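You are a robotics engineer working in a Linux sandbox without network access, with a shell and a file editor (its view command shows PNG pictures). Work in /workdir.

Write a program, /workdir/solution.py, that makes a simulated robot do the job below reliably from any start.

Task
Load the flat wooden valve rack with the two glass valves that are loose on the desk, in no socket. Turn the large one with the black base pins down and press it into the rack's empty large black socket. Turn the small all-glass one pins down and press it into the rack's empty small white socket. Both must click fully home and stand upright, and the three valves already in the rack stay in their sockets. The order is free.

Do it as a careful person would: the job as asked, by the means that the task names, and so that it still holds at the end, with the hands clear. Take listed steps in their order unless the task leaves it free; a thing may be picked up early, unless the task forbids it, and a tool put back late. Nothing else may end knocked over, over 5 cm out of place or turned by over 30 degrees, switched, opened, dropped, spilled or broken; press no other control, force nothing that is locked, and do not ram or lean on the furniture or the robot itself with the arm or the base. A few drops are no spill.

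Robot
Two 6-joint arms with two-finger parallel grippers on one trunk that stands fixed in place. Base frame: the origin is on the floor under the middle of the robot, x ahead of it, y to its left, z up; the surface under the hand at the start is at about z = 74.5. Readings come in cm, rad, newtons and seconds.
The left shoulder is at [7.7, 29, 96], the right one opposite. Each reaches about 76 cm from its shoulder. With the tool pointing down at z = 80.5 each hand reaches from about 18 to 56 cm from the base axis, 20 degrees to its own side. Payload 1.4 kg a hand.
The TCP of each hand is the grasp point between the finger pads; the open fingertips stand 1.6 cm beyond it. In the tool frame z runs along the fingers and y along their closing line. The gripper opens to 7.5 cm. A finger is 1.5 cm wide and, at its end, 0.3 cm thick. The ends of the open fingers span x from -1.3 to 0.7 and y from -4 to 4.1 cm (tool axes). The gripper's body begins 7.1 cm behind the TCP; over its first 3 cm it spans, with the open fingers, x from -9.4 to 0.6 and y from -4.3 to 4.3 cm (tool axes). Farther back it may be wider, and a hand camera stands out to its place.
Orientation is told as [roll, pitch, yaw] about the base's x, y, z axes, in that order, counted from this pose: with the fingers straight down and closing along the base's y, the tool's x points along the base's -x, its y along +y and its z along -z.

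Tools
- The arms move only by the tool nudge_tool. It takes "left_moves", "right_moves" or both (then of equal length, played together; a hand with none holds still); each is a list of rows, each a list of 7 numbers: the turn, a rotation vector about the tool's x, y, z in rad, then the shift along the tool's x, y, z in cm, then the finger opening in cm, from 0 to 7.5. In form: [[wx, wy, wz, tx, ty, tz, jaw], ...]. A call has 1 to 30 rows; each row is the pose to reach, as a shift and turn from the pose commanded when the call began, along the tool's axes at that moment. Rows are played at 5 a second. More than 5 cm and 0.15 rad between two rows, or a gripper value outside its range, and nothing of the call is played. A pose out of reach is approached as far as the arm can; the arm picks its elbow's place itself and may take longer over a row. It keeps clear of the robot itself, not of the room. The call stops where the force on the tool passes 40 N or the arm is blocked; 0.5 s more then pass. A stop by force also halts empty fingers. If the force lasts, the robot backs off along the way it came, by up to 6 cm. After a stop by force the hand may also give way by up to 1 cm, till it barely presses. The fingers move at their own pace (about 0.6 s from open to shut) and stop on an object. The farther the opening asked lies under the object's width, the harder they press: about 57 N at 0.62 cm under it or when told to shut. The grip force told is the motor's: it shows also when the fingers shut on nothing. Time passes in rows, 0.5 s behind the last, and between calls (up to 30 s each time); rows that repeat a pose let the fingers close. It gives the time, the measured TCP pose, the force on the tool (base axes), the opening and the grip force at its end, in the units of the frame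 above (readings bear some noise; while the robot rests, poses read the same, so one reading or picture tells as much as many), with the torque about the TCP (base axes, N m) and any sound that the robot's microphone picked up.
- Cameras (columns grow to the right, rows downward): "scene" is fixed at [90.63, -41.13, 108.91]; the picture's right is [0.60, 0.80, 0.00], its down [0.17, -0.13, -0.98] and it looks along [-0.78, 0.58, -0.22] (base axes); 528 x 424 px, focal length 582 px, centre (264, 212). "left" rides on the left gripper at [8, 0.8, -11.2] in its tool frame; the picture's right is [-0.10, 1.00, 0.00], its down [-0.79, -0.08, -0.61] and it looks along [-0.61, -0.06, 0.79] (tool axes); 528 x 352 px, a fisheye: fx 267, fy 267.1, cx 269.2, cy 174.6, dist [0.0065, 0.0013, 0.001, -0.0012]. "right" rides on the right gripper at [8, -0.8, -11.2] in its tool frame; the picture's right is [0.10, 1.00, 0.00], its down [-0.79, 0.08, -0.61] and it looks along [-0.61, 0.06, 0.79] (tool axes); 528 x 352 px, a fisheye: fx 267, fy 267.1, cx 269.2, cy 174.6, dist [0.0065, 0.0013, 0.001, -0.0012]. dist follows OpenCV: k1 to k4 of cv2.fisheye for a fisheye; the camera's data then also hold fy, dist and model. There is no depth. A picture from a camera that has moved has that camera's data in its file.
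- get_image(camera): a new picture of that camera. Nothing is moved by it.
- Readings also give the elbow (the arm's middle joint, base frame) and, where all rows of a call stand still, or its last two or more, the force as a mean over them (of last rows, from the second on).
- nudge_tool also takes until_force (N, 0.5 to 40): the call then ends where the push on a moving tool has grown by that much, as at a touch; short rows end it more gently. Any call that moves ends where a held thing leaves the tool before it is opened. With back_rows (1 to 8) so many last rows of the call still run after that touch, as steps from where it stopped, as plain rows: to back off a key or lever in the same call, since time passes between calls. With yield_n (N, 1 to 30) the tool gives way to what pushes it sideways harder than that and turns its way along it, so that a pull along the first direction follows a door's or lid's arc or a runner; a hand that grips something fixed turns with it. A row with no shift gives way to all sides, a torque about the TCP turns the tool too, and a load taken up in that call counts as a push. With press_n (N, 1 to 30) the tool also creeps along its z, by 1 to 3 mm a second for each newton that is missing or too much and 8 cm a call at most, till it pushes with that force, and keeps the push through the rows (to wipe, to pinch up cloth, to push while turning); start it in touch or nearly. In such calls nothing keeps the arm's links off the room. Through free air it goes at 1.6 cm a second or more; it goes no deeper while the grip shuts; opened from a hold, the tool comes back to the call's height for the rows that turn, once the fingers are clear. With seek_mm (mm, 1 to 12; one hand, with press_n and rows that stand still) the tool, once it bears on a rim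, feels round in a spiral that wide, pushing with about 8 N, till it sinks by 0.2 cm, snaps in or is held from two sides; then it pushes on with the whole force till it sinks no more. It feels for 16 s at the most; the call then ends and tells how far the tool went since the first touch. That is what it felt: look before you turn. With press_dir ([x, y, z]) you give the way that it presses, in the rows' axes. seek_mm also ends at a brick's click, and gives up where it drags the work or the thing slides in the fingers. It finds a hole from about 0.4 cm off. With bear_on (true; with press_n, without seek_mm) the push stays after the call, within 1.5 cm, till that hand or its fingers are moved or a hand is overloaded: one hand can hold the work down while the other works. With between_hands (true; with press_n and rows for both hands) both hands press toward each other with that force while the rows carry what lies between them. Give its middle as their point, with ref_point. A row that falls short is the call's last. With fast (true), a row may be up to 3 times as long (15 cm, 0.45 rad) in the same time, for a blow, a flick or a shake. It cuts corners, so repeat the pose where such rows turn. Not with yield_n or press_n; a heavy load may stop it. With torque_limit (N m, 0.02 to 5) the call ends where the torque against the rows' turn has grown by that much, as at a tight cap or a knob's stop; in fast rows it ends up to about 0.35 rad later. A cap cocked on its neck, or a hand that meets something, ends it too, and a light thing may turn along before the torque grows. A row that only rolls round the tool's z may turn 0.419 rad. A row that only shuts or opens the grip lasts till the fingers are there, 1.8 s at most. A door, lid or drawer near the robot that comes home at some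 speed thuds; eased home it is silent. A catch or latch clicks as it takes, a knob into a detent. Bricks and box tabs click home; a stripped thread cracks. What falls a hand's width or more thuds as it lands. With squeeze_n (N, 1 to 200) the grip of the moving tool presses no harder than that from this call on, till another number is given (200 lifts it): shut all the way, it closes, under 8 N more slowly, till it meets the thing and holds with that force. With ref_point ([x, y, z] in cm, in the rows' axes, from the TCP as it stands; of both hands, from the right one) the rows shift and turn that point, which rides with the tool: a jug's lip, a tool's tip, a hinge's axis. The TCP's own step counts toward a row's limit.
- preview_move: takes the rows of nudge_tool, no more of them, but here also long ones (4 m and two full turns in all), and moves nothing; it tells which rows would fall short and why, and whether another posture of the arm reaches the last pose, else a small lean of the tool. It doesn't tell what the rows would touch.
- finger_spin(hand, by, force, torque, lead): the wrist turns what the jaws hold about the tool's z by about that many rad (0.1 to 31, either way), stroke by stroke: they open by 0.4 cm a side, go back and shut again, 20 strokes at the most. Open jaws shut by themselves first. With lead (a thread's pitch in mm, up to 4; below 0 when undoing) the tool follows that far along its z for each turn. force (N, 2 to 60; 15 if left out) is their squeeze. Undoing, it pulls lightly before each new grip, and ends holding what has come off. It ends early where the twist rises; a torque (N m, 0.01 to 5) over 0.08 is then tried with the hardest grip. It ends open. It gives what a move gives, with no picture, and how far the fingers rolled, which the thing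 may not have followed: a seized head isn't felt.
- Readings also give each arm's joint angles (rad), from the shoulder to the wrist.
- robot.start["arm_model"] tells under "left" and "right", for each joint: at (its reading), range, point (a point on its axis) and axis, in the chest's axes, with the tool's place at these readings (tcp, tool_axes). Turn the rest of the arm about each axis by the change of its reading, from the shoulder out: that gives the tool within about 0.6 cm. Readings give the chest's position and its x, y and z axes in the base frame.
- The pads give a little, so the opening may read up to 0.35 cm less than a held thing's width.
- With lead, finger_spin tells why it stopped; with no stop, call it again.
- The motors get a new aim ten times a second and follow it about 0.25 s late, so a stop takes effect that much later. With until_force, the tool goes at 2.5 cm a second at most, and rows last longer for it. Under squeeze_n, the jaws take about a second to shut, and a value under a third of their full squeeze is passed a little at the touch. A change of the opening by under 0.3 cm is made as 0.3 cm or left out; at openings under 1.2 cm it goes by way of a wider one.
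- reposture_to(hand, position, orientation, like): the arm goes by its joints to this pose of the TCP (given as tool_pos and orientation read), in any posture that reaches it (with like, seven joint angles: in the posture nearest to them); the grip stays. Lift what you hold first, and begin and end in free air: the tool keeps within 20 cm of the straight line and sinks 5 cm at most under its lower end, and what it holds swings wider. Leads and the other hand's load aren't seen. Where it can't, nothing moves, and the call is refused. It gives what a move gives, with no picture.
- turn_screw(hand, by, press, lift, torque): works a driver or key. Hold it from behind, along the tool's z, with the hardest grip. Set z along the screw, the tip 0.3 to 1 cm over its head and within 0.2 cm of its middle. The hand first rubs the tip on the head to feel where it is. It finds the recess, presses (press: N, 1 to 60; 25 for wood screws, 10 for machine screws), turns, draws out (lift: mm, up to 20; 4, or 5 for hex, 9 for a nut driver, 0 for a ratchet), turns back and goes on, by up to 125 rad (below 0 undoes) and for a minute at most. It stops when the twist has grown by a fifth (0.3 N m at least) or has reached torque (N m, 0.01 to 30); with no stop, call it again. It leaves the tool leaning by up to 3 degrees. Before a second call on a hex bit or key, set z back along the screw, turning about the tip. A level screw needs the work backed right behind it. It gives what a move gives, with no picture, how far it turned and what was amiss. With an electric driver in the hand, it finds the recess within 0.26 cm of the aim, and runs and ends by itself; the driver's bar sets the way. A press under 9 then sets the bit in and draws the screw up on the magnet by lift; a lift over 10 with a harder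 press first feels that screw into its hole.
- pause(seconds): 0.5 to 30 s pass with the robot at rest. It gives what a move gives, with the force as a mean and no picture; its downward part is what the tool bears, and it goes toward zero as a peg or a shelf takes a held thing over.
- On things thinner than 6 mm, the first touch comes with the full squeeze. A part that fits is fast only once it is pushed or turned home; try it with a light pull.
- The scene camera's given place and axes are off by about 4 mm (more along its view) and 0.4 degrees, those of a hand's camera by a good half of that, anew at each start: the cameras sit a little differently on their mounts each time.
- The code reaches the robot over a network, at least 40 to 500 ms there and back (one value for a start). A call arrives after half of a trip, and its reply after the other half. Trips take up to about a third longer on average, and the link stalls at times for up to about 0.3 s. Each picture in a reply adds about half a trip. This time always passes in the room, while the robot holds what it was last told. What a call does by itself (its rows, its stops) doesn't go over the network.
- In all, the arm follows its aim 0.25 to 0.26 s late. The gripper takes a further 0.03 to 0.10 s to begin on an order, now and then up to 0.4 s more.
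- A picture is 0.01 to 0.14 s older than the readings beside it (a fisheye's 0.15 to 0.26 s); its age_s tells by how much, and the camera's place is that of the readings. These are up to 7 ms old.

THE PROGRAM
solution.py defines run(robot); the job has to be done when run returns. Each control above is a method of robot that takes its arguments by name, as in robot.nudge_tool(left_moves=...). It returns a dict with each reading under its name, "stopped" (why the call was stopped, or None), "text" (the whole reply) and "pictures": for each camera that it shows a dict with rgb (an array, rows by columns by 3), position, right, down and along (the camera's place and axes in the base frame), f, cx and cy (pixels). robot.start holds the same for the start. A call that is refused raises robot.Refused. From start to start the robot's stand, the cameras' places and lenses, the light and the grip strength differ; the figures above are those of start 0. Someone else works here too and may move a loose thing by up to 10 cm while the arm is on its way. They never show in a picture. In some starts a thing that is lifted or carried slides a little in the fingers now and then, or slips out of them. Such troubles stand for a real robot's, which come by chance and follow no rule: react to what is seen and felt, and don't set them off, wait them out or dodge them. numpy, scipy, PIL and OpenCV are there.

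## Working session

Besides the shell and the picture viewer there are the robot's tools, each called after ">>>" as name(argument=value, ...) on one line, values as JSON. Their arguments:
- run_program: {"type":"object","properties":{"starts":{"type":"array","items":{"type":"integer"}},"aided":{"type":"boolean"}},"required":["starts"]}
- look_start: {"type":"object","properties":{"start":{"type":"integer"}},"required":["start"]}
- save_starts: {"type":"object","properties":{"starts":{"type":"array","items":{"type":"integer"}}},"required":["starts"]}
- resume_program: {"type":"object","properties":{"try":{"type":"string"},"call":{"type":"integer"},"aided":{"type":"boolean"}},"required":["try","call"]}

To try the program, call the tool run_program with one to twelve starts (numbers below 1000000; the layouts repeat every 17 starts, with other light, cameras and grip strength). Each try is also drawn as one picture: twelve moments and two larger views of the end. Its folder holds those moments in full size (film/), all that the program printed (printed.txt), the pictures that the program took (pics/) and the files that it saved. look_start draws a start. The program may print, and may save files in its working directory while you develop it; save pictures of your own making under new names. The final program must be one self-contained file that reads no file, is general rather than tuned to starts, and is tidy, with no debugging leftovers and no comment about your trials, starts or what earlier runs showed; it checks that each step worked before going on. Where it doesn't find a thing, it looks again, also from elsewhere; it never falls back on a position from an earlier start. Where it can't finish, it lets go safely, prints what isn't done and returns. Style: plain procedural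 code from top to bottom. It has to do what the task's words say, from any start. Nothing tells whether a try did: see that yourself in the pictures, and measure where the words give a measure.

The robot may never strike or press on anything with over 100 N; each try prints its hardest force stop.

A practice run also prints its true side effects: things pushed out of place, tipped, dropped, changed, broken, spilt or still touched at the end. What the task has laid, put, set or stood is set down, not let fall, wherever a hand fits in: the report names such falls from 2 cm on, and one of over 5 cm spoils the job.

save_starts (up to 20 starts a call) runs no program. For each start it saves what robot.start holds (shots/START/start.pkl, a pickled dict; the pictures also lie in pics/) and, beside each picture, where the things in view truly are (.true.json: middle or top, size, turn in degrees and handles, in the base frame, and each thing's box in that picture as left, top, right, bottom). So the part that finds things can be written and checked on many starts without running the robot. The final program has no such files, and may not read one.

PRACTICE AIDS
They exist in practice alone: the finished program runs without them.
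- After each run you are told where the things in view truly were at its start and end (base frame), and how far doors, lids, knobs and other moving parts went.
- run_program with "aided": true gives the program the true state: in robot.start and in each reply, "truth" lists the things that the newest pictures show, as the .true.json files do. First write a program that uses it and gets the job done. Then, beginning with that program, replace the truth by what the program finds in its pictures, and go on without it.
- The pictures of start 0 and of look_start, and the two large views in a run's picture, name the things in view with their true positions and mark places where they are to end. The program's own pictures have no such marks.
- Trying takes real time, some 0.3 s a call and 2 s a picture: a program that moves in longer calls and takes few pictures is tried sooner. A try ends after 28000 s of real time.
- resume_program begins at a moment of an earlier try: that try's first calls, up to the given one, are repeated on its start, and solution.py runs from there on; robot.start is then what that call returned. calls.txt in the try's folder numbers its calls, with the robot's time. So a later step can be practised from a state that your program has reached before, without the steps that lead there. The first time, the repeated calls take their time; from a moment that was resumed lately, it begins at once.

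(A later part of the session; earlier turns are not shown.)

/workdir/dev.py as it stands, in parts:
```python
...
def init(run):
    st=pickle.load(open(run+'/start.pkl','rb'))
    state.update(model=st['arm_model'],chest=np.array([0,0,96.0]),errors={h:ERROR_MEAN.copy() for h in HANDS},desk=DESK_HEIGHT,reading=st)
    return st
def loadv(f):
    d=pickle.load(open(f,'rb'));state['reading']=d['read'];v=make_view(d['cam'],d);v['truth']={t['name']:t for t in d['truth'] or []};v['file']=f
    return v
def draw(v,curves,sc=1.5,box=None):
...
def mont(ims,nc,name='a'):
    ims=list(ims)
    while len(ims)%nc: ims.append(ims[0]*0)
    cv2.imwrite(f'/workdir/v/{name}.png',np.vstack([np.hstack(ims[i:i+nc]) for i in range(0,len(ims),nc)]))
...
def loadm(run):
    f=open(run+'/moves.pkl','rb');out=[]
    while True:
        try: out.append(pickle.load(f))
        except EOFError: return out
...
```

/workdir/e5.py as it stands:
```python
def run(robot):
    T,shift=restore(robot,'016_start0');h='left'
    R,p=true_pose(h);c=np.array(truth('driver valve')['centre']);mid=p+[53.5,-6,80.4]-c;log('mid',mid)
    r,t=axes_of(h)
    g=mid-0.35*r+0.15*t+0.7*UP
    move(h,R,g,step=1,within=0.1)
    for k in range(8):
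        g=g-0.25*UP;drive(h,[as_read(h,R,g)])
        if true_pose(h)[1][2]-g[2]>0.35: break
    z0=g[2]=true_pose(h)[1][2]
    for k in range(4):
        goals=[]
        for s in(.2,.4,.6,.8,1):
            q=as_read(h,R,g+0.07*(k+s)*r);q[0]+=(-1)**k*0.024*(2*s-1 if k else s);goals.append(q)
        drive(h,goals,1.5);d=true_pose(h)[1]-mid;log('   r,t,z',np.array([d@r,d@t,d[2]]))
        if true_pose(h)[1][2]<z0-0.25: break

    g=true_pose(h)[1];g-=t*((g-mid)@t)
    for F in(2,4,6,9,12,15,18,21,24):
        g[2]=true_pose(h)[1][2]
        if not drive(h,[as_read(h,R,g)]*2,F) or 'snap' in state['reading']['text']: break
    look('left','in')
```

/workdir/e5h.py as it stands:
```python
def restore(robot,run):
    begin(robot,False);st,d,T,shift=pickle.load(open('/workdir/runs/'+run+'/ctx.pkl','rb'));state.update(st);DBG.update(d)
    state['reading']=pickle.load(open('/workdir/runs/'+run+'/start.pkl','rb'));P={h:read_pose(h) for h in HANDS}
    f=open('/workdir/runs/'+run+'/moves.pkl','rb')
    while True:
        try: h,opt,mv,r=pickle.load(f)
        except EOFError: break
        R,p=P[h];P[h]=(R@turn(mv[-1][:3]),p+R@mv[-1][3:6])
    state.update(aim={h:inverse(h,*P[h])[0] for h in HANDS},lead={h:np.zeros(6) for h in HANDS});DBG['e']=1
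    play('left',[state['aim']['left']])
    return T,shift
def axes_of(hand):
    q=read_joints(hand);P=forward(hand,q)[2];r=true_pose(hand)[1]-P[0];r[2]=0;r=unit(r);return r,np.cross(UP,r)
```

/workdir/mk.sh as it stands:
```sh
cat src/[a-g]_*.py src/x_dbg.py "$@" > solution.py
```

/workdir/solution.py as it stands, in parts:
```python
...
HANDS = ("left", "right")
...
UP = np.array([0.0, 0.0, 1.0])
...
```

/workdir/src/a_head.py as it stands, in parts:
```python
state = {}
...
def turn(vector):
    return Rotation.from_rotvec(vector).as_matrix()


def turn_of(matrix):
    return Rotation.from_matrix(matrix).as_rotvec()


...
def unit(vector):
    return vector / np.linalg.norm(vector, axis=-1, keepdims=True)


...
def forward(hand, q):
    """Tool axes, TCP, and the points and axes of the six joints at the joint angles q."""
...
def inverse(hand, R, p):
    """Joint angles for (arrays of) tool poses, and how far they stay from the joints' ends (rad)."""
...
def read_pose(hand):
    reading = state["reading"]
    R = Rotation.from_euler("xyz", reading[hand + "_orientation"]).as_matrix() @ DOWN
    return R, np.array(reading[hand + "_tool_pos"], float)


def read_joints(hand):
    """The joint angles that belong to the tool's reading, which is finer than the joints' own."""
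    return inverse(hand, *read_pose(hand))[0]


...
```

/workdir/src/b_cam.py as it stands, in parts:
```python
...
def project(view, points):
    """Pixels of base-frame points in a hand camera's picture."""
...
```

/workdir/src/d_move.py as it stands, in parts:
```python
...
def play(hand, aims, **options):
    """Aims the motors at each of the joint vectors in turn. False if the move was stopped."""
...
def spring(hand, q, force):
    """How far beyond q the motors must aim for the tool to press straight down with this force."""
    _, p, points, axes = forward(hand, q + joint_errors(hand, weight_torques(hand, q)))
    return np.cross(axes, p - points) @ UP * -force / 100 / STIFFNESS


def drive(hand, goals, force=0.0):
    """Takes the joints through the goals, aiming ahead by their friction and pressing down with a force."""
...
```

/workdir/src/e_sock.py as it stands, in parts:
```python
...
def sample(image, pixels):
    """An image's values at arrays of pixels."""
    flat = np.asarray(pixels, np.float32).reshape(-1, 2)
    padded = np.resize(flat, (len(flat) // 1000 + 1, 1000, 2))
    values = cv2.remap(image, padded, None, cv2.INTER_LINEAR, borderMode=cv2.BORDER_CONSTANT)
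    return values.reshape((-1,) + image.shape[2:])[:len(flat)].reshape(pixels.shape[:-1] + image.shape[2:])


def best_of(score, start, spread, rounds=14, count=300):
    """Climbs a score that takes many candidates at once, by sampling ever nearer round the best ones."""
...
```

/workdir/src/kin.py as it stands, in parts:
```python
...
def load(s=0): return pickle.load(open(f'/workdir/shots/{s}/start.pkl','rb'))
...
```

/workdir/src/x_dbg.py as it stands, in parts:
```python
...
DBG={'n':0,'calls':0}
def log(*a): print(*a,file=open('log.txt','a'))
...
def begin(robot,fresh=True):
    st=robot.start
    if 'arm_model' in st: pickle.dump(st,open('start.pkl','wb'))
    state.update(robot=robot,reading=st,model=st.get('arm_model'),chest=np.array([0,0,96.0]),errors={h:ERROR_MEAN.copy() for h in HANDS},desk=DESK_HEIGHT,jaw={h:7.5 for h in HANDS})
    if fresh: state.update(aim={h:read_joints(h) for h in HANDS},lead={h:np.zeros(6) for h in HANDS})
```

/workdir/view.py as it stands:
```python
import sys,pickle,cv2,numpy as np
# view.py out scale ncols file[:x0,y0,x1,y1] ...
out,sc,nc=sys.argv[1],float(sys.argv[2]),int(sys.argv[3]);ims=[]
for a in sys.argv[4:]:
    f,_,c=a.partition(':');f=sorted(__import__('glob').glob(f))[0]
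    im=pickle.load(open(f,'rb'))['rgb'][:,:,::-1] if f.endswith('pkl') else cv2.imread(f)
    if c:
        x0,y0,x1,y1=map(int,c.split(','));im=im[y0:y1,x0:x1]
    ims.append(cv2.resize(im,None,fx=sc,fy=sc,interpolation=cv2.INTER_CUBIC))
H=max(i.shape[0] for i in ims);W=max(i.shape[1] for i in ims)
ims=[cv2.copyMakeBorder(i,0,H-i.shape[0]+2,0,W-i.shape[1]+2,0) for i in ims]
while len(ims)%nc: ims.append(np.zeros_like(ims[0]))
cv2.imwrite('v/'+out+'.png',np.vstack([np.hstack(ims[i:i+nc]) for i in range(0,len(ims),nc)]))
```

>>> resume_program(try="016_start0", call=71, aided=true)

```text
start 0: the program ran to its end; ended at 170 s after 24 calls; force stops 0; side effects: preamp valve is still touched; picture: runs/019_start0/film.png
truly, at the start (base frame, cm): right octal rack socket middle [53.0, 5.0, 77.5], turned -90.0 degrees; right noval rack socket middle [53.5, -6.0, 77.1], turned -90.0 degrees; power valve middle [38.0, 2.0, 79.2], turned -90.0 degrees; driver valve middle [38.0, -12.0, 77.3], turned -90.0 degrees; spare rectifier valve middle [53.0, 11.0, 81.5], turned -90.0 degrees; spare power valve middle [53.0, 17.0, 81.7], turned -90.0 degrees; glass fuse middle [48.7, 1.0, 77.9], turned -90.0 degrees; blackened fuse middle [48.7, -3.5, 77.9], turned -90.0 degrees; valve rack middle [51.5, 5.0, 75.6], turned -90.0 degrees; spare preamp valve middle [53.5, -0.5, 79.8], turned -90.0 degrees; glass beaker middle [58.0, 25.5, 80.0], turned -90.0 degrees; valve type knob middle [66.1, 7.0, 82.9], turned to -0.0 degrees (shut -50.0, open 100.0); dummy load middle [55.7, -34.0, 78.1], turned -90.0 degrees; lid middle [62.5, 36.0, 85.3], turned -80.0 degrees; speaker plug middle [47.8, -42.0, 75.2], turned -177.0 degrees; amplifier plug middle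 [65.5, -22.8, 79.3], turned -90.0 degrees
truly, at the end (base frame, cm): right octal rack socket middle [53.0, 5.0, 77.5], turned -90.0 degrees; right noval rack socket middle [53.5, -6.0, 77.1], turned -90.0 degrees; driver valve middle [53.9, -5.4, 80.4], turned -9.0 degrees; spare preamp valve middle [53.5, -0.5, 79.8], turned -90.0 degrees; blackened fuse middle [48.7, -3.5, 77.9], turned -90.0 degrees; glass fuse middle [48.7, 1.0, 77.9], turned -90.0 degrees; valve rack middle [51.5, 5.0, 75.6], turned -90.0 degrees; test button middle [66.7, -4.5, 82.2], slid to -0.0 (shut 0.0, open 0.2); spare rectifier valve middle [53.0, 11.0, 81.5], turned -90.0 degrees; power valve middle [38.0, 2.0, 79.2], turned -90.0 degrees; valve type knob middle [66.1, 7.0, 82.9], turned to -0.0 degrees (shut -50.0, open 100.0); valve tester middle [72.0, 4.5, 78.2], turned -90.0 degrees; amplifier plug middle [65.5, -22.8, 79.3], turned -90.0 degrees; spare power valve middle [53.0, 17.0, 81.7], turned -90.0 degrees; dummy load middle [55.7, -34.0, 78.1], turned -90.0 degrees; glass beaker middle [58.0, 25.5, 80.0], turned -90.0 degrees
truly, parts that move: valve type knob turns from -50 (shut) to 100 (open) degrees: -0 at the start, -0 to -0 on the way, -0 at the end; test button slides from 0 (shut) to 2 (open) mm: -0 at the start, -0 to -0 on the way, -0 at the end
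```

```bash
cd /workdir && cat runs/019_start0/log.txt | cut -c1-200| sed -e "s/jaw.*('d',//" | tail -n +10
```

```text
#80 l t=145.4 [52.26 -5.08 81.1 ] F [2.1, -1.1, 3.0]  [53.3, -5.8, 80.4], -10.0, 0) e [ 0.   0.7  0.5 -0.3 -0.   0.5]
#81 l t=146.7 [52.35 -4.96 81.09] F [-1.1, 1.2, 2.6]  [53.3, -5.8, 80.4], -10.0, 0) e [-0.2  0.9  0.7 -0.8 -0.5  0.3]
#82 l t=148.0 [52.26 -5.1  81.06] F [-1.3, 0.6, 4.3]  [53.3, -5.8, 80.4], -10.0, 0) e [ 0.   1.1  1.  -1.2 -0.5  0.2]
#83 l t=150.2 [51.91 -5.47 81.08] F [-4.0, 5.5, 3.3]  [53.0, -6.0, 80.4], -11.0, 1) e [ 0.8  1.2  0.3  0.6 -0.7  0.2]
   r,t,z [-0.36 -0.45  0.02]
#84 l t=152.2 [52.73 -4.43 81.06] F [-2.0, -0.4, 2.7]  [53.6, -5.4, 80.4], -10.0, 1) e [-0.6  1.2  0.4  0.5  0.6 -0.2]
   r,t,z [-0.33  0.88 -0.  ]
#85 l t=154.3 [52.   -5.53 81.08] F [-2.3, 2.6, 2.5]  [53.1, -6.1, 80.4], -10.0, 2) e [ 0.5  1.4  0.   0.8 -1.2  0.2]
   r,t,z [-0.25 -0.44  0.02]
#86 l t=156.5 [52.89 -4.18 81.05] F [-5.4, 2.4, 1.8]  [53.8, -5.2, 80.4], -9.0, 1) e [-0.2  1.6 -0.5  1.   0.8 -0. ]
   r,t,z [-0.36  1.18 -0.02]
#87 l t=158.0 [52.58 -4.66 81.12] F [6.1, -1.8, 2.9]  [53.7, -5.2, 80.4], -9.0, 1) e [ 0.6  0.1  1.   0.9 -0.4 -0.1]
#88 l t=159.5 [52.51 -4.68 81.07] F [7.0, -3.5, 3.9]  [53.7, -5.2, 80.4], -9.0, 1) e [ 0.5  1.   1.1  2.9 -1.   0.3]
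#89 l t=161.0 [52.46 -4.66 80.92] F [-3.5, 3.2, 5.7]  [53.7, -5.3, 80.4], -9.0, 1) e [ 0.5  2.8  1.1  3.8 -0.8  0.3]
#90 l t=162.4 [52.4  -4.67 80.79] F [2.6, -1.3, 11.1]  [53.7, -5.3, 80.4], -9.0, 1) e [ 0.5  4.   2.5  5.  -0.8  0.2]
#91 l t=163.9 [52.26 -4.6  80.64] F [-2.5, 3.3, 12.9]  [53.7, -5.3, 80.4], -9.0, 1) e [ 0.5  5.7  2.7  6.9 -0.6 -0.1]
#92 l t=165.4 [52.19 -4.59 80.51] F [-2.8, 4.1, 16.2]  [53.7, -5.3, 80.4], -9.0, 1) e [ 0.5  6.8  3.1  8.1 -0.6  0.3]
#93 l t=166.9 [52.15 -4.59 80.39] F [-2.1, 3.1, 19.4]  [53.7, -5.3, 80.4], -9.0, 1) e [ 0.5  7.7  4.5  9.  -0.3  0.4]
#94 l t=169.0 [52.75 -4.72 81.07] F [-1.1, 1.6, 0.7]  [53.9, -5.4, 80.4], -9.0, 1) stops so far: 1 stopped in row 3 (left hand): the arm was blocked; the commanded pose is now the 
#95 look 29 left in
```

```bash
cd /workdir && sed -i 's/for k in range(4):/for k in range(14):/; s/0.024\*/0.021*/; s/0.07\*(k+s)/0.08*(k+s)/; s/for F in(2,4,6,9,12,15,18,21,24)/for F in(2,4,6,8,10,12,14,16,18,19,20,21,22)/' e5.py && sh mk.sh e5h.py e5.py
```

```text
(no output)
```

>>> resume_program(try="016_start0", call=71, aided=true)

```text
start 0: the program ran to its end; ended at 192 s after 35 calls; force stops 0; side effects: preamp valve is still touched; picture: runs/020_start0/film.png
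truly, at the start (base frame, cm): right octal rack socket middle [53.0, 5.0, 77.5], turned -90.0 degrees; right noval rack socket middle [53.5, -6.0, 77.1], turned -90.0 degrees; power valve middle [38.0, 2.0, 79.2], turned -90.0 degrees; driver valve middle [38.0, -12.0, 77.3], turned -90.0 degrees; spare rectifier valve middle [53.0, 11.0, 81.5], turned -90.0 degrees; spare power valve middle [53.0, 17.0, 81.7], turned -90.0 degrees; glass fuse middle [48.7, 1.0, 77.9], turned -90.0 degrees; blackened fuse middle [48.7, -3.5, 77.9], turned -90.0 degrees; valve rack middle [51.5, 5.0, 75.6], turned -90.0 degrees; spare preamp valve middle [53.5, -0.5, 79.8], turned -90.0 degrees; glass beaker middle [58.0, 25.5, 80.0], turned -90.0 degrees; valve type knob middle [66.1, 7.0, 82.9], turned to -0.0 degrees (shut -50.0, open 100.0); dummy load middle [55.7, -34.0, 78.1], turned -90.0 degrees; lid middle [62.5, 36.0, 85.3], turned -80.0 degrees; speaker plug middle [47.8, -42.0, 75.2], turned -177.0 degrees; amplifier plug middle [65.5, -22.8, 79.3], turned -90.0 degrees
truly, at the end (base frame, cm): right octal rack socket middle [53.0, 5.0, 77.5], turned -90.0 degrees; right noval rack socket middle [53.5, -6.0, 77.1], turned -90.0 degrees; driver valve middle [53.5, -6.0, 79.7], turned -10.0 degrees; spare preamp valve middle [53.5, -0.5, 79.8], turned -90.0 degrees; blackened fuse middle [48.7, -3.5, 77.9], turned -90.0 degrees; glass fuse middle [48.7, 1.0, 77.9], turned -90.0 degrees; valve rack middle [51.5, 5.0, 75.6], turned -90.0 degrees; test button middle [66.7, -4.5, 82.2], slid to -0.0 (shut 0.0, open 0.2); spare rectifier valve middle [53.0, 11.0, 81.5], turned -90.0 degrees; power valve middle [38.0, 2.0, 79.2], turned -90.0 degrees; valve type knob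 middle [66.1, 7.0, 82.9], turned to -0.0 degrees (shut -50.0, open 100.0); amplifier plug middle [65.5, -22.8, 79.3], turned -90.0 degrees; valve tester middle [72.0, 4.5, 78.2], turned -90.0 degrees; spare power valve middle [53.0, 17.0, 81.7], turned -90.0 degrees; dummy load middle [55.7, -34.0, 78.1], turned -90.0 degrees; speaker plug middle [47.8, -42.0, 75.2], turned -177.0 degrees
truly, parts that move: valve type knob turns from -50 (shut) to 100 (open) degrees: -0 at the start, -0 to -0 on the way, -0 at the end; test button slides from 0 (shut) to 2 (open) mm: -0 at the start, -0 to -0 on the way, -0 at the end
```

```bash
cd /workdir && cat runs/020_start0/log.txt | cut -c1-200| sed -e "s/jaw.*('d',//" | tail -n +10
```

```text
#80 l t=145.4 [52.23 -5.1  81.19] F [-3.4, 3.1, 2.4]  [53.3, -5.8, 80.5], -10.0, 1) e [ 0.   0.8 -0.2 -0.4 -0.  -0.3]
#81 l t=146.7 [52.4  -4.96 81.1 ] F [0.0, -0.1, 1.4]  [53.3, -5.9, 80.4], -10.0, 1) e [-0.1  1.   0.4 -0.3 -0.3 -0. ]
#82 l t=148.0 [52.44 -5.27 81.15] F [-1.4, 1.4, 3.4]  [53.5, -6.0, 80.5], -10.0, 1) e [ 0.1  1.1  0.7 -0.2 -0.3  0.3]
#83 l t=150.2 [52.25 -5.46 81.13] F [-2.9, 4.5, 1.2]  [53.4, -6.0, 80.5], -10.0, 1) e [ 0.8  1.3 -0.3  2.1 -1.1  0.3]
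   r,t,z [-0.09 -0.24  0.07]
#84 l t=152.3 [52.72 -4.9  81.14] F [4.2, -6.2, 2.4]  [53.5, -6.0, 80.5], -10.0, 1) e [-0.7  1.1  0.4  1.2  0.9 -0.2]
   r,t,z [-0.06  0.5   0.08]
#85 l t=154.5 [52.32 -5.5  81.1 ] F [-3.0, 4.9, 2.0]  [53.5, -6.0, 80.4], -10.0, 1) e [ 0.8  1.2  0.   1.5 -0.7 -0.1]
   r,t,z [-0.01 -0.22  0.04]
#86 l t=156.6 [52.7  -4.92 81.12] F [-6.1, 2.6, 1.9]  [53.5, -6.0, 80.5], -10.0, 1) e [-0.7  1.3 -0.1  1.3  1.   0. ]
   r,t,z [-0.07  0.47  0.05]
#87 l t=158.7 [52.36 -5.53 81.12] F [1.3, 0.5, 4.1]  [53.5, -6.1, 80.4], -10.0, 1) e [ 0.7  1.1  0.4  0.8 -1.  -0.1]
   r,t,z [ 0.04 -0.23  0.06]
#88 l t=160.8 [52.75 -4.97 81.1 ] F [-0.7, -0.7, 2.6]  [53.5, -6.0, 80.5], -10.0, 1) e [-0.8  1.   0.7  0.1  0.7  0. ]
   r,t,z [0.01 0.46 0.04]
#89 l t=162.9 [52.36 -5.53 81.05] F [-2.9, 4.8, 2.3]  [53.5, -6.1, 80.4], -10.0, 1) e [ 0.8  1.2  0.3  0.5 -0.6  0.1]
   r,t,z [ 0.03 -0.22 -0.01]
#90 l t=165.0 [52.77 -4.98 81.06] F [-7.1, 3.2, 1.8]  [53.6, -6.0, 80.4], -10.0, 1) e [-0.8  1.2  0.4  0.1  0.8 -0. ]
   r,t,z [ 0.03  0.47 -0.01]
#91 l t=167.1 [52.41 -5.55 81.03] F [2.0, 0.1, 3.2]  [53.5, -6.1, 80.4], -10.0, 1) e [ 0.8  1.4 -0.1  0.5 -0.8 -0. ]
   r,t,z [ 0.09 -0.21 -0.04]
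#92 l t=169.2 [52.8  -4.97 81.04] F [-6.3, 2.2, 2.6]  [53.6, -6.0, 80.4], -10.0, 1) e [-0.8  1.3  0.1  0.   0.8  0. ]
   r,t,z [ 0.05  0.49 -0.02]
#93 l t=171.3 [52.42 -5.54 81.04] F [-5.0, 7.3, 3.3]  [53.5, -6.1, 80.4], -10.0, 1) e [ 0.9  1.4  0.1 -0.1 -0.3 -0. ]
   r,t,z [ 0.09 -0.2  -0.03]
#94 l t=173.5 [52.84 -4.98 81.07] F [-1.6, -0.8, 2.8]  [53.6, -6.0, 80.4], -10.0, 2) e [-0.7  1.5  0.  -0.3  1.   0. ]
   r,t,z [0.09 0.51 0.  ]
#95 l t=175.6 [52.46 -5.59 81.05] F [-2.0, 4.2, 3.5]  [53.5, -6.1, 80.4], -10.0, 2) e [ 0.8  1.2  0.6 -1.  -0.8 -0.1]
   r,t,z [ 0.16 -0.21 -0.01]
#96 l t=177.7 [52.86 -5.04 81.02] F [-7.7, 3.7, 2.5]  [53.6, -6.0, 80.4], -10.0, 2) e [-0.7  1.3  0.4 -1.   1.   0.1]
   r,t,z [ 0.14  0.47 -0.04]
#97 l t=179.2 [52.51 -5.33 81.09] F [3.9, -3.6, 2.1]  [53.5, -6.0, 80.4], -10.0, 1) e [ 0.4  0.   1.4  0.   0.8 -0. ]
#98 l t=180.7 [52.47 -5.34 80.94] F [3.7, -2.4, 3.1]  [53.5, -6.0, 80.3], -10.0, 0) e [ 0.2  0.8  1.5  1.7  0.5 -0.2]
#99 l t=182.2 [52.41 -5.33 80.82] F [3.1, -1.9, 5.6]  [53.5, -6.0, 80.3], -10.0, 0) e [0.2 1.7 1.7 3.  0.4 0.1]
#100 l t=183.7 [52.31 -5.38 80.64] F [-0.9, 1.2, 10.3]  [53.5, -6.0, 80.3], -10.0, 0) e [ 0.1  3.9  2.1  4.2  0.3 -0.3]
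#101 l t=185.2 [52.38 -5.26 80.57] F [-5.3, 3.7, 11.8]  [53.5, -6.0, 80.3], -10.0, 0) e [-0.2  4.6  2.5  4.6 -0.1 -0.3]
#102 l t=186.7 [52.38 -5.2  80.41] F [3.1, -2.6, 13.2]  [53.5, -6.0, 80.1], -10.0, 0) e [-0.1  4.9  3.1  6.4 -0.1 -0.3]
#103 l t=188.2 [52.22 -5.28 80.28] F [-2.6, 2.0, 15.8]  [53.5, -6.0, 80.1], -10.0, 0) e [ 0.1  6.5  2.8  7.4  0.2 -0.2]
#104 l t=189.7 [52.24 -5.13 80.12] F [-2.9, 2.6, 17.4]  [53.5, -6.0, 80.1], -10.0, 0) e [-0.2  7.   4.2  7.5  0.5  0.2]
#105 l t=191.7 [52.47 -5.36 80.37] F [0.2, -0.1, 2.1]  [53.5, -6.0, 79.7], -10.0, 0) heard: snap stops so far: 1 stopped in row 3 (left hand): the arm was blocked; the commanded po
#106 look 29 left in
```

```bash
cd /workdir && cat > k5.py <<'E'
from dev import *
def go(runs,last=4):
    state['reading']=init(runs[0]);h='left';Rc,pc=read_pose(h);out=[]
    M=sum([loadm(r) for r in runs],[])
    for hand,opt,mv,r in M:
        if hand!=h: continue
        R0,p0=read_pose(h)
        rows=[(Rc@turn(m[:3]),pc+Rc@m[3:6]) for m in mv];Rc,pc=rows[-1]
        state['reading']=r;R,p=read_pose(h)
        if r['stopped']: R,p=R0,p0
        out.append((len(mv),pc-p,round(np.linalg.norm(pc-p),2),round(np.linalg.norm(turn_of(R.T@Rc)),3),np.degrees(inverse(h,Rc,pc)[0]-inverse(h,R,p)[0]),r['stopped']))
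    for o in out[-last:]: print(*o)
go(['runs/016_start0','runs/019_start0']);go(['runs/016_start0','runs/020_start0'])
print(loadm('runs/020_start0')[-1][3]['text'][:700])
E
python3 k5.py; cat > k6.py <<'E'
from dev import *
init('runs/007_start0');h='left'
M=loadm('runs/012_start0')+loadm('runs/013_start0')+loadm('runs/014_start0')
state['reading']=M[1][3];Rc,pc=read_pose(h)
for i,(hand,opt,mv,r) in enumerate(M[2:]):
    w,t=np.array(mv[-1][:3]),np.array(mv[-1][3:6]);pc=pc+Rc@t;Rc=Rc@turn(w);state['reading']=r;R,p=read_pose(h)
    if r['left_wrist_force'][2]>27: print(pc-p,np.linalg.norm(pc-p),np.linalg.norm(turn_of(R.T@Rc)))
E
python3 k6.py
```

```text
3 [-5.24  3.23 -7.96] 10.06 0.268 [ 0.48  5.71  2.7   6.94 -0.63 -0.09] None
3 [-6.18  3.97 -9.18] 11.76 0.314 [ 0.45  6.79  3.12  8.07 -0.59  0.32] None
3 [ -7.51   5.05 -10.64] 13.96 0.372 [ 0.48  7.72  4.55  8.99 -0.34  0.38] None
3 [ -9.04   6.26 -11.83] 16.15 0.437 [ 0.48  8.35  6.09 10.56 -0.3   0.38] stopped in row 3 (left hand): the arm was blocked; the commanded pose is now the measured one
3 [-4.54  3.63 -7.37] 9.39 0.25 [-0.1   4.85  3.11  6.39 -0.06 -0.34] None
3 [-5.35  4.08 -8.77] 11.05 0.291 [ 0.13  6.48  2.85  7.35  0.2  -0.16] None
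3 [-6.02  5.   -9.76] 12.51 0.325 [-0.15  6.95  4.18  7.45  0.53  0.21] None
3 [ -7.22   5.53 -10.48] 13.88 0.365 [ 0.25  7.05  5.5   8.39  0.56 -0.29] stopped in row 3 (left hand): the arm was blocked; the commanded pose is now the measured one
clock: 191.7
left_tool_pos: [53.35, -6.81, 81.38]
left_orientation: [0.051, -0.675, -0.793]
left_wrist_force: [0.2, -0.1, 2.1]
left_mean force: [-0.13, 0.59, 17.64]
left_wrist_torque: [0.04, 0.01, 0.01]
left_opening: 1.93
left_gripper_force: 37.6
left_joint angles: [0.66, 1.0, 0.0, 1.108, 0.356, 1.536, -0.105]
left_elbow: [25.1, 15.19, 110.2]
right_tool_pos: [30.87, -36.64, 100.89]
right_orientation: [-0.021, -0.2, 0.003]
right_wrist_force: [-0.1, -0.1, 0.2]
right_mean force: [0.88, 0.19, -0.43]
right_wrist_torque: [0.04, 0.01, -0.01]
right_opening: 5.46
right_gripper_force: 0.1
right_joint angles: [-0.239, -0.072, 0.0, 1.765, 1.25, 1.543, -0.237]
right_elbow: [6.11, -29.98, 122.3]
left join
[-1.05  0.52 -8.18] 8.260837255528346 0.07143094273948614
[-1.16  0.57 -8.54] 8.635394201351444 0.07146848214213336
[-1.19  0.74 -9.16] 9.27113748121616 0.07162737442790765
[-1.36  0.79 -8.77] 8.913222675829633 0.08199585545108923
```

```bash
cd /workdir && cat > e5.py <<'E'
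def run(robot):
    begin(robot,False);st,d,T,shift=pickle.load(open('/workdir/runs/016_start0/ctx.pkl','rb'));state.update(st);DBG.update(d);h='left'
    state.update(aim={h:read_joints(h) for h in HANDS},lead={h:np.zeros(6) for h in HANDS});DBG['e']=1
    q=read_joints(h)
    for share in(1,0.4,0):
        for F in range(6,36,2):
            s=spring(h,q,F)*[1,1,1,share,1,1];a=state['aim'][h];b=q+s
            ok=play(h,[a+(b-a)*k for k in(.5,1,1)])
            R,p=read_pose(h);Ra,pa=forward(h,b)[:2]
            log('   ',share,F,np.linalg.norm(pa-p).round(1),np.linalg.norm(turn_of(R.T@Ra)).round(3),np.degrees(s),state['reading']['left_mean force'])
            if not ok: break
        drive(h,[q]*2)
E
sh mk.sh e5h.py e5.py; tail -2 runs/020_start0/calls.txt
```

```text
105 191.7 s nudge_tool
106 192.1 s get_image
```

>>> resume_program(try="020_start0", call=105, aided=true)

```text
start 0: the program crashed; ended at 194 s after 1 calls; force stops 0; side effects: preamp valve is still touched; picture: runs/021_start0/film.png
truly, at the start (base frame, cm): right octal rack socket middle [53.0, 5.0, 77.5], turned -90.0 degrees; right noval rack socket middle [53.5, -6.0, 77.1], turned -90.0 degrees; power valve middle [38.0, 2.0, 79.2], turned -90.0 degrees; driver valve middle [38.0, -12.0, 77.3], turned -90.0 degrees; spare rectifier valve middle [53.0, 11.0, 81.5], turned -90.0 degrees; spare power valve middle [53.0, 17.0, 81.7], turned -90.0 degrees; glass fuse middle [48.7, 1.0, 77.9], turned -90.0 degrees; blackened fuse middle [48.7, -3.5, 77.9], turned -90.0 degrees; valve rack middle [51.5, 5.0, 75.6], turned -90.0 degrees; spare preamp valve middle [53.5, -0.5, 79.8], turned -90.0 degrees; glass beaker middle [58.0, 25.5, 80.0], turned -90.0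 degrees; valve type knob middle [66.1, 7.0, 82.9], turned to -0.0 degrees (shut -50.0, open 100.0); dummy load middle [55.7, -34.0, 78.1], turned -90.0 degrees; lid middle [62.5, 36.0, 85.3], turned -80.0 degrees; speaker plug middle [47.8, -42.0, 75.2], turned -177.0 degrees; amplifier plug middle [65.5, -22.8, 79.3], turned -90.0 degrees
truly, at the end (base frame, cm): right octal rack socket middle [53.0, 5.0, 77.5], turned -90.0 degrees; right noval rack socket middle [53.5, -6.0, 77.1], turned -90.0 degrees; driver valve middle [53.5, -6.0, 79.7], turned -10.0 degrees; spare preamp valve middle [53.5, -0.5, 79.8], turned -90.0 degrees; blackened fuse middle [48.7, -3.5, 77.9], turned -90.0 degrees; glass fuse middle [48.7, 1.0, 77.9], turned -90.0 degrees; valve rack middle [51.5, 5.0, 75.6], turned -90.0 degrees; test button middle [66.7, -4.5, 82.2], slid to -0.0 (shut 0.0, open 0.2); spare rectifier valve middle [53.0, 11.0, 81.5], turned -90.0 degrees; power valve middle [38.0, 2.0, 79.2], turned -90.0 degrees; valve type knob middle [66.1, 7.0, 82.9], turned to -0.0 degrees (shut -50.0, open 100.0); amplifier plug middle [65.5, -22.8, 79.3], turned -90.0 degrees; valve tester middle [72.0, 4.5, 78.2], turned -90.0 degrees; spare power valve middle [53.0, 17.0, 81.7], turned -90.0 degrees; dummy load middle [55.7, -34.0, 78.1], turned -90.0 degrees; speaker plug middle [47.8, -42.0, 75.2], turned -177.0 degrees
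truly, parts that move: valve type knob turns from -50 (shut) to 100 (open) degrees: -0 at the start, -0 to -0 on the way, -0 at the end; test button slides from 0 (shut) to 2 (open) mm: -0 at the start, -0 to -0 on the way, -0 at the end
Traceback (most recent call last):
  File "solution.py", line 560, in run
    log('   ',share,F,np.linalg.norm(pa-p).round(1),np.linalg.norm(turn_of(R.T@Ra)).round(3),np.degrees(s),state['reading']['left_mean force'])
                                                                                                           ~~~~~~~~~~~~~~~~^^^^^^^^^^^^^^^^^^^
KeyError: 'left_mean force'
```

```bash
cd /workdir && grep -B3 -A1 -E "stopped|^    0 34" runs/021_start0/log.txt | cut -c1-220| sed -e "s/jaw.*('d',//"
```

```text
(no output)
```

```bash
cd /workdir && sed -i "s/,state\['reading'\]\['left_mean force'\])/)/" e5.py && sh mk.sh e5h.py e5.py
```

```text
(no output)
```

>>> resume_program(try="020_start0", call=105, aided=true)

```text
start 0: the program ran to its end; ended at 238 s after 30 calls; force stops 0; side effects: preamp valve is still touched; picture: runs/022_start0/film.png
truly, at the start (base frame, cm): right octal rack socket middle [53.0, 5.0, 77.5], turned -90.0 degrees; right noval rack socket middle [53.5, -6.0, 77.1], turned -90.0 degrees; power valve middle [38.0, 2.0, 79.2], turned -90.0 degrees; driver valve middle [38.0, -12.0, 77.3], turned -90.0 degrees; spare rectifier valve middle [53.0, 11.0, 81.5], turned -90.0 degrees; spare power valve middle [53.0, 17.0, 81.7], turned -90.0 degrees; glass fuse middle [48.7, 1.0, 77.9], turned -90.0 degrees; blackened fuse middle [48.7, -3.5, 77.9], turned -90.0 degrees; valve rack middle [51.5, 5.0, 75.6], turned -90.0 degrees; spare preamp valve middle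 [53.5, -0.5, 79.8], turned -90.0 degrees; glass beaker middle [58.0, 25.5, 80.0], turned -90.0 degrees; valve type knob middle [66.1, 7.0, 82.9], turned to -0.0 degrees (shut -50.0, open 100.0); dummy load middle [55.7, -34.0, 78.1], turned -90.0 degrees; lid middle [62.5, 36.0, 85.3], turned -80.0 degrees; speaker plug middle [47.8, -42.0, 75.2], turned -177.0 degrees; amplifier plug middle [65.5, -22.8, 79.3], turned -90.0 degrees
truly, at the end (base frame, cm): right octal rack socket middle [53.1, 4.9, 77.5], turned -90.0 degrees; right noval rack socket middle [53.6, -6.1, 77.1], turned -90.0 degrees; driver valve middle [53.6, -6.1, 79.7], turned -10.0 degrees; spare preamp valve middle [53.6, -0.6, 79.8], turned -90.0 degrees; blackened fuse middle [48.8, -3.6, 77.9], turned -90.0 degrees; glass fuse middle [48.8, 0.9, 77.9], turned -90.0 degrees; valve rack middle [51.6, 4.9, 75.6], turned -90.0 degrees; test button middle [66.7, -4.5, 82.2], slid to -0.0 (shut 0.0, open 0.2); spare rectifier valve middle [53.1, 10.9, 81.5], turned -90.0 degrees; power valve middle [38.0, 2.0, 79.2], turned -90.0 degrees; valve type knob middle [66.1, 7.0, 82.9], turned to -0.0 degrees (shut -50.0, open 100.0); amplifier plug middle [65.5, -22.8, 79.3], turned -90.0 degrees; valve tester middle [72.0, 4.5, 78.2], turned -90.0 degrees; spare power valve middle [53.0, 16.9, 81.7], turned -90.0 degrees; dummy load middle [55.7, -34.0, 78.1], turned -90.0 degrees; speaker plug middle [47.8, -42.0, 75.2], turned -177.0 degrees
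truly, parts that move: valve type knob turns from -50 (shut) to 100 (open) degrees: -0 at the start, -0 to -0 on the way, -0 at the end; test button slides from 0 (shut) to 2 (open) mm: -0 at the start, -0 to -0 on the way, -0 at the end
```

```bash
cd /workdir && grep -B2 -A1 -E "stopped|^    0 34" runs/022_start0/log.txt | cut -c1-220| sed -e "s/jaw.*('d',//"
```

```text
#76 l t=199.2 [52.15 -5.27 79.83] F [1.0, -1.1, 13.8]  [53.5, -6.0, 79.7], -10.0, 0) stops so far: 1 e [-0.   5.2  3.3  7.9  0.5 -0.1]
    1 14 10.4 0.286 [-0.    5.65  3.43  8.23  0.18  0.01]
#77 l t=201.2 [52.53 -5.35 80.4 ] F [-1.1, 0.4, 1.4]  [53.5, -6.0, 79.7], -10.0, 0) stops so far: 2 stopped in row 3 (left hand): the arm was blocked; the commanded pose is now the measured one e [0. 
    1 16 12.6 0.349 [-0.    6.46  3.92  9.4   0.2   0.02]
--
#88 l t=217.8 [52.01 -5.2  79.34] F [-3.5, 4.2, 25.7]  [53.5, -6.0, 79.7], -10.0, 1) stops so far: 2 e [-0.1  9.5  4.1  7.   0.6 -0.1]
    0.4 24 14.8 0.359 [-0.    9.69  5.88  5.64  0.3   0.02]
#89 l t=219.6 [52.48 -5.33 80.3 ] F [-3.1, 3.3, 3.6]  [53.5, -6.0, 79.7], -10.0, 1) stops so far: 3 stopped in row 3 (left hand): the arm was blocked; the commanded pose is now the measured one e [0. 
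    0.4 26 17.2 0.417 [-0.   10.5   6.38  6.11  0.33  0.02]
--
#99 l t=234.6 [52.31 -5.41 79.61] F [-7.8, 6.0, 25.5]  [53.6, -6.1, 79.7], -10.0, 0) stops so far: 3 e [-0.1  8.6  4.   1.9  0.6 -0.1]
    0 22 12.4 0.252 [-0.    8.89  5.39  0.    0.28  0.02]
#100 l t=236.4 [52.55 -5.4  80.31] F [0.2, 0.2, 3.0]  [53.6, -6.1, 79.7], -10.0, 0) stops so far: 4 stopped in row 3 (left hand): the arm was blocked; the commanded pose is now the measured one e [0. 
    0 24 14.3 0.288 [-0.    9.69  5.88  0.    0.3   0.02]
```

```bash
cd /workdir && R=runs/016_start0; python3 view.py a 3.2 4 "$R/s015*:215,45,335,165" "$R/s016*:215,80,335,200" "$R/s017*:215,80,335,200" "$R/s018*:215,60,335,180" "$R/s019*:215,80,335,200" "$R/s025*:215,95,335,215" "$R/s026*:215,40,335,160" "$R/s028*:215,60,335,180" "$R/s020*:215,95,335,215" "$R/s027*:215,95,335,215"  "runs/007_start0/s018*:205,50,325,170" "runs/007_start0/s026*:205,30,325,150"
```

```text
(no output)
```

View /workdir/v/a.png

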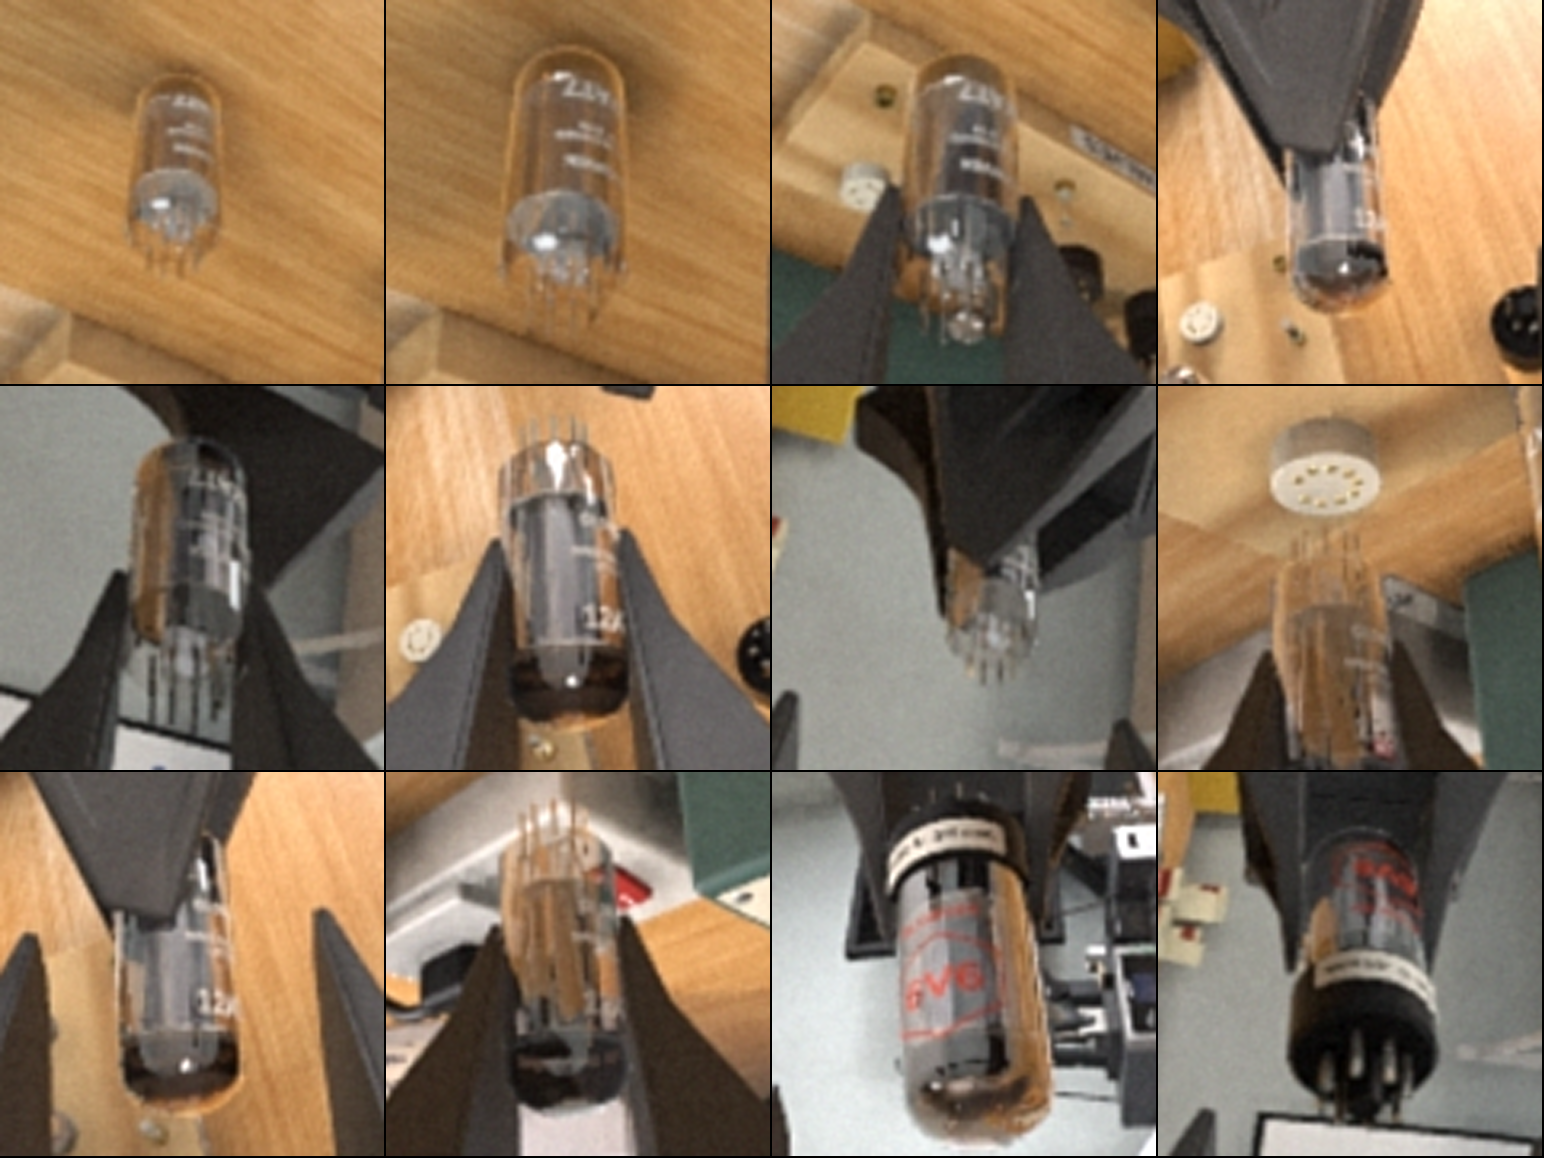

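```bash
cd /workdir && cat > src/a_2const.py <<'E'
# The two kinds of valve and their sockets (cm). Lengths run along the valve from its glass top.
LARGE = {"name": "large valve", "radius": 1.5, "foot": 1.58, "shoulder": 6.0, "body": 8.05, "length": 9.4,
         "rounding": (1.2, 0.1),
         "ring": 0.87, "pins": np.arange(0, 360, 45.0), "socket_radius": 1.62, "socket_top": 3.8, "dark": True}
SMALL = {"name": "small valve", "radius": 1.03, "foot": 1.03, "shoulder": 3.5, "body": 4.95, "length": 5.6,
         "rounding": (0.8, 0.3),
         "ring": 0.585, "pins": np.arange(36, 360, 36.0), "socket_radius": 1.1, "socket_top": 3.1, "dark": False}


E
cat > src/f_valve.py <<'E'
# ---------------------------------------------------------------- finding the valves

def outline(kind, camera, tops, axes):
    """Points on the outlines of valves (glass tops, axes toward the pins) as a camera sees them, with their normals."""
    tops, axes = tops[:, None], axes[:, None]
    side = unit(np.cross(axes, tops - camera))
    along = np.linspace(kind["rounding"][0], kind["body"] - kind["rounding"][1], 16)[:, None]
    radius = np.where(along > kind["shoulder"], kind["foot"], kind["radius"])
    points = [tops + along * axes + sign * radius * side for sign in (-1, 1)]
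    normals = [sign * side + 0 * along for sign in (-1, 1)]
    arc = np.radians(np.linspace(20, 160, 9))[:, None]
    for end, sign in ((0, -1), (-1, 1)):
        middle, rounding = tops + along[end] * axes, kind["rounding"][end]
        normal = np.cos(arc) * side + sign * np.sin(arc) * unit(np.cross(middle - camera, side))
        across = unit(normal - (normal * axes).sum(-1, keepdims=True) * axes)
        points.append(middle + (radius[end] - rounding) * across + rounding * normal)
        normals.append(normal)
    return np.concatenate(points, 1), np.concatenate(normals, 1)


def edge_map(view):
    """Per pixel, how strong an edge is and (as a doubled angle) which way it runs."""
    if "edges" not in view:
        image = cv2.GaussianBlur(np.log(view["rgb"] + 25), (0, 0), 0.7)
        image = image - 0.5 * image.mean(2, keepdims=True)
        dx, dy = (cv2.Sobel(image, cv2.CV_32F, *order, scale=1 / 8) for order in ((1, 0), (0, 1)))
        doubled = np.dstack([(dx * dx - dy * dy).sum(2), (2 * dx * dy).sum(2)])
        strength = np.sqrt((dx * dx + dy * dy).sum(2, keepdims=True)) + 1e-6
        view["edges"] = doubled / strength ** 2 * np.log1p(strength / 0.02)
    return view["edges"]


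def outline_score(kind, view, tops, axes):
    points, normals = outline(kind, view["c"], tops, axes)
    pixels = project(view, points)
    n = unit(project(view, points + 0.05 * normals) - pixels)
    doubled = np.stack([n[..., 0] ** 2 - n[..., 1] ** 2, 2 * n[..., 0] * n[..., 1]], -1)
    on, off = ((sample(edge_map(view), pixels + out * n) * doubled).sum(-1) for out in (0, 3))
    return on - 0.5 * np.maximum(off, 0)
E
cat > p1.py <<'E'
from dev import *
def ctx(run):
    init(run);st,d,T,shift=pickle.load(open(run+'/ctx.pkl','rb'));state.update(st);return T,shift
def fit(kind,views,top,axis,sp=0.3,st=0.05):
    B=np.linalg.svd(axis[None])[2][1:]
    def sc(X):
        return sum(outline_score(kind,v,top+X[:,:3],unit(axis+X[:,3:]@B)).mean(1) for v in views)/len(views)-0.01*((X/[sp,sp,sp,st,st])**2).sum(1)
    x,s=best_of(sc,np.zeros(5),[sp,sp,sp,st,st]);return top+x[:3],unit(axis+x[3:]@B),s
def show(kind,v,top,axis,h=60,sc=3):
    P=outline(kind,v['c'],top[None],axis[None])[0][0]
    return draw(v,[p[None] for p in P],sc,(top+axis*kind['length']/2,h))
if __name__=='__main__':
  ims=[]
  for run,kind,name in(('runs/016_start0',SMALL,'driver valve'),('runs/007_start0',LARGE,'power valve')):
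    T,shift=ctx(run);L=lambda n:loadv(glob.glob(run+'/s%03d*'%n)[0])
    vs=[L(15),L(16)];top=np.array(vs[0]['truth'][name]['centre'])+shift;top[2]=state['desk']
    t,a,s=fit(kind,vs,top,UP);print(t-top,a,s);ims+=[show(kind,v,t,a) for v in vs]
    vs=[L(18),L(19),L(20),L(25),L(26)];R,p=vs[3]['tool'];V=R@T[0].T;top=p-V@T[1]
    t,a,s=fit(kind,vs,top,V[:,2]);print(t-top,a-V[:,2],s);ims+=[show(kind,v,t,a) for v in vs[:2]+vs[3:]]
  mont(ims,4)
E
python3 p1.py
```

```text
[ 0.2   0.02 -0.52] [-0.  0.  1.] 0.7572095274929065
[0.07 0.24 0.1 ] [ 0.02 -0.   -0.02] 0.7696466339393662
[ 0.24 -0.15 -0.18] [-0.03 -0.02  1.  ] 0.956030523191932
[-0.04 -0.14  0.12] [ 0.05 -0.01  0.04] 0.7168666275343514
```

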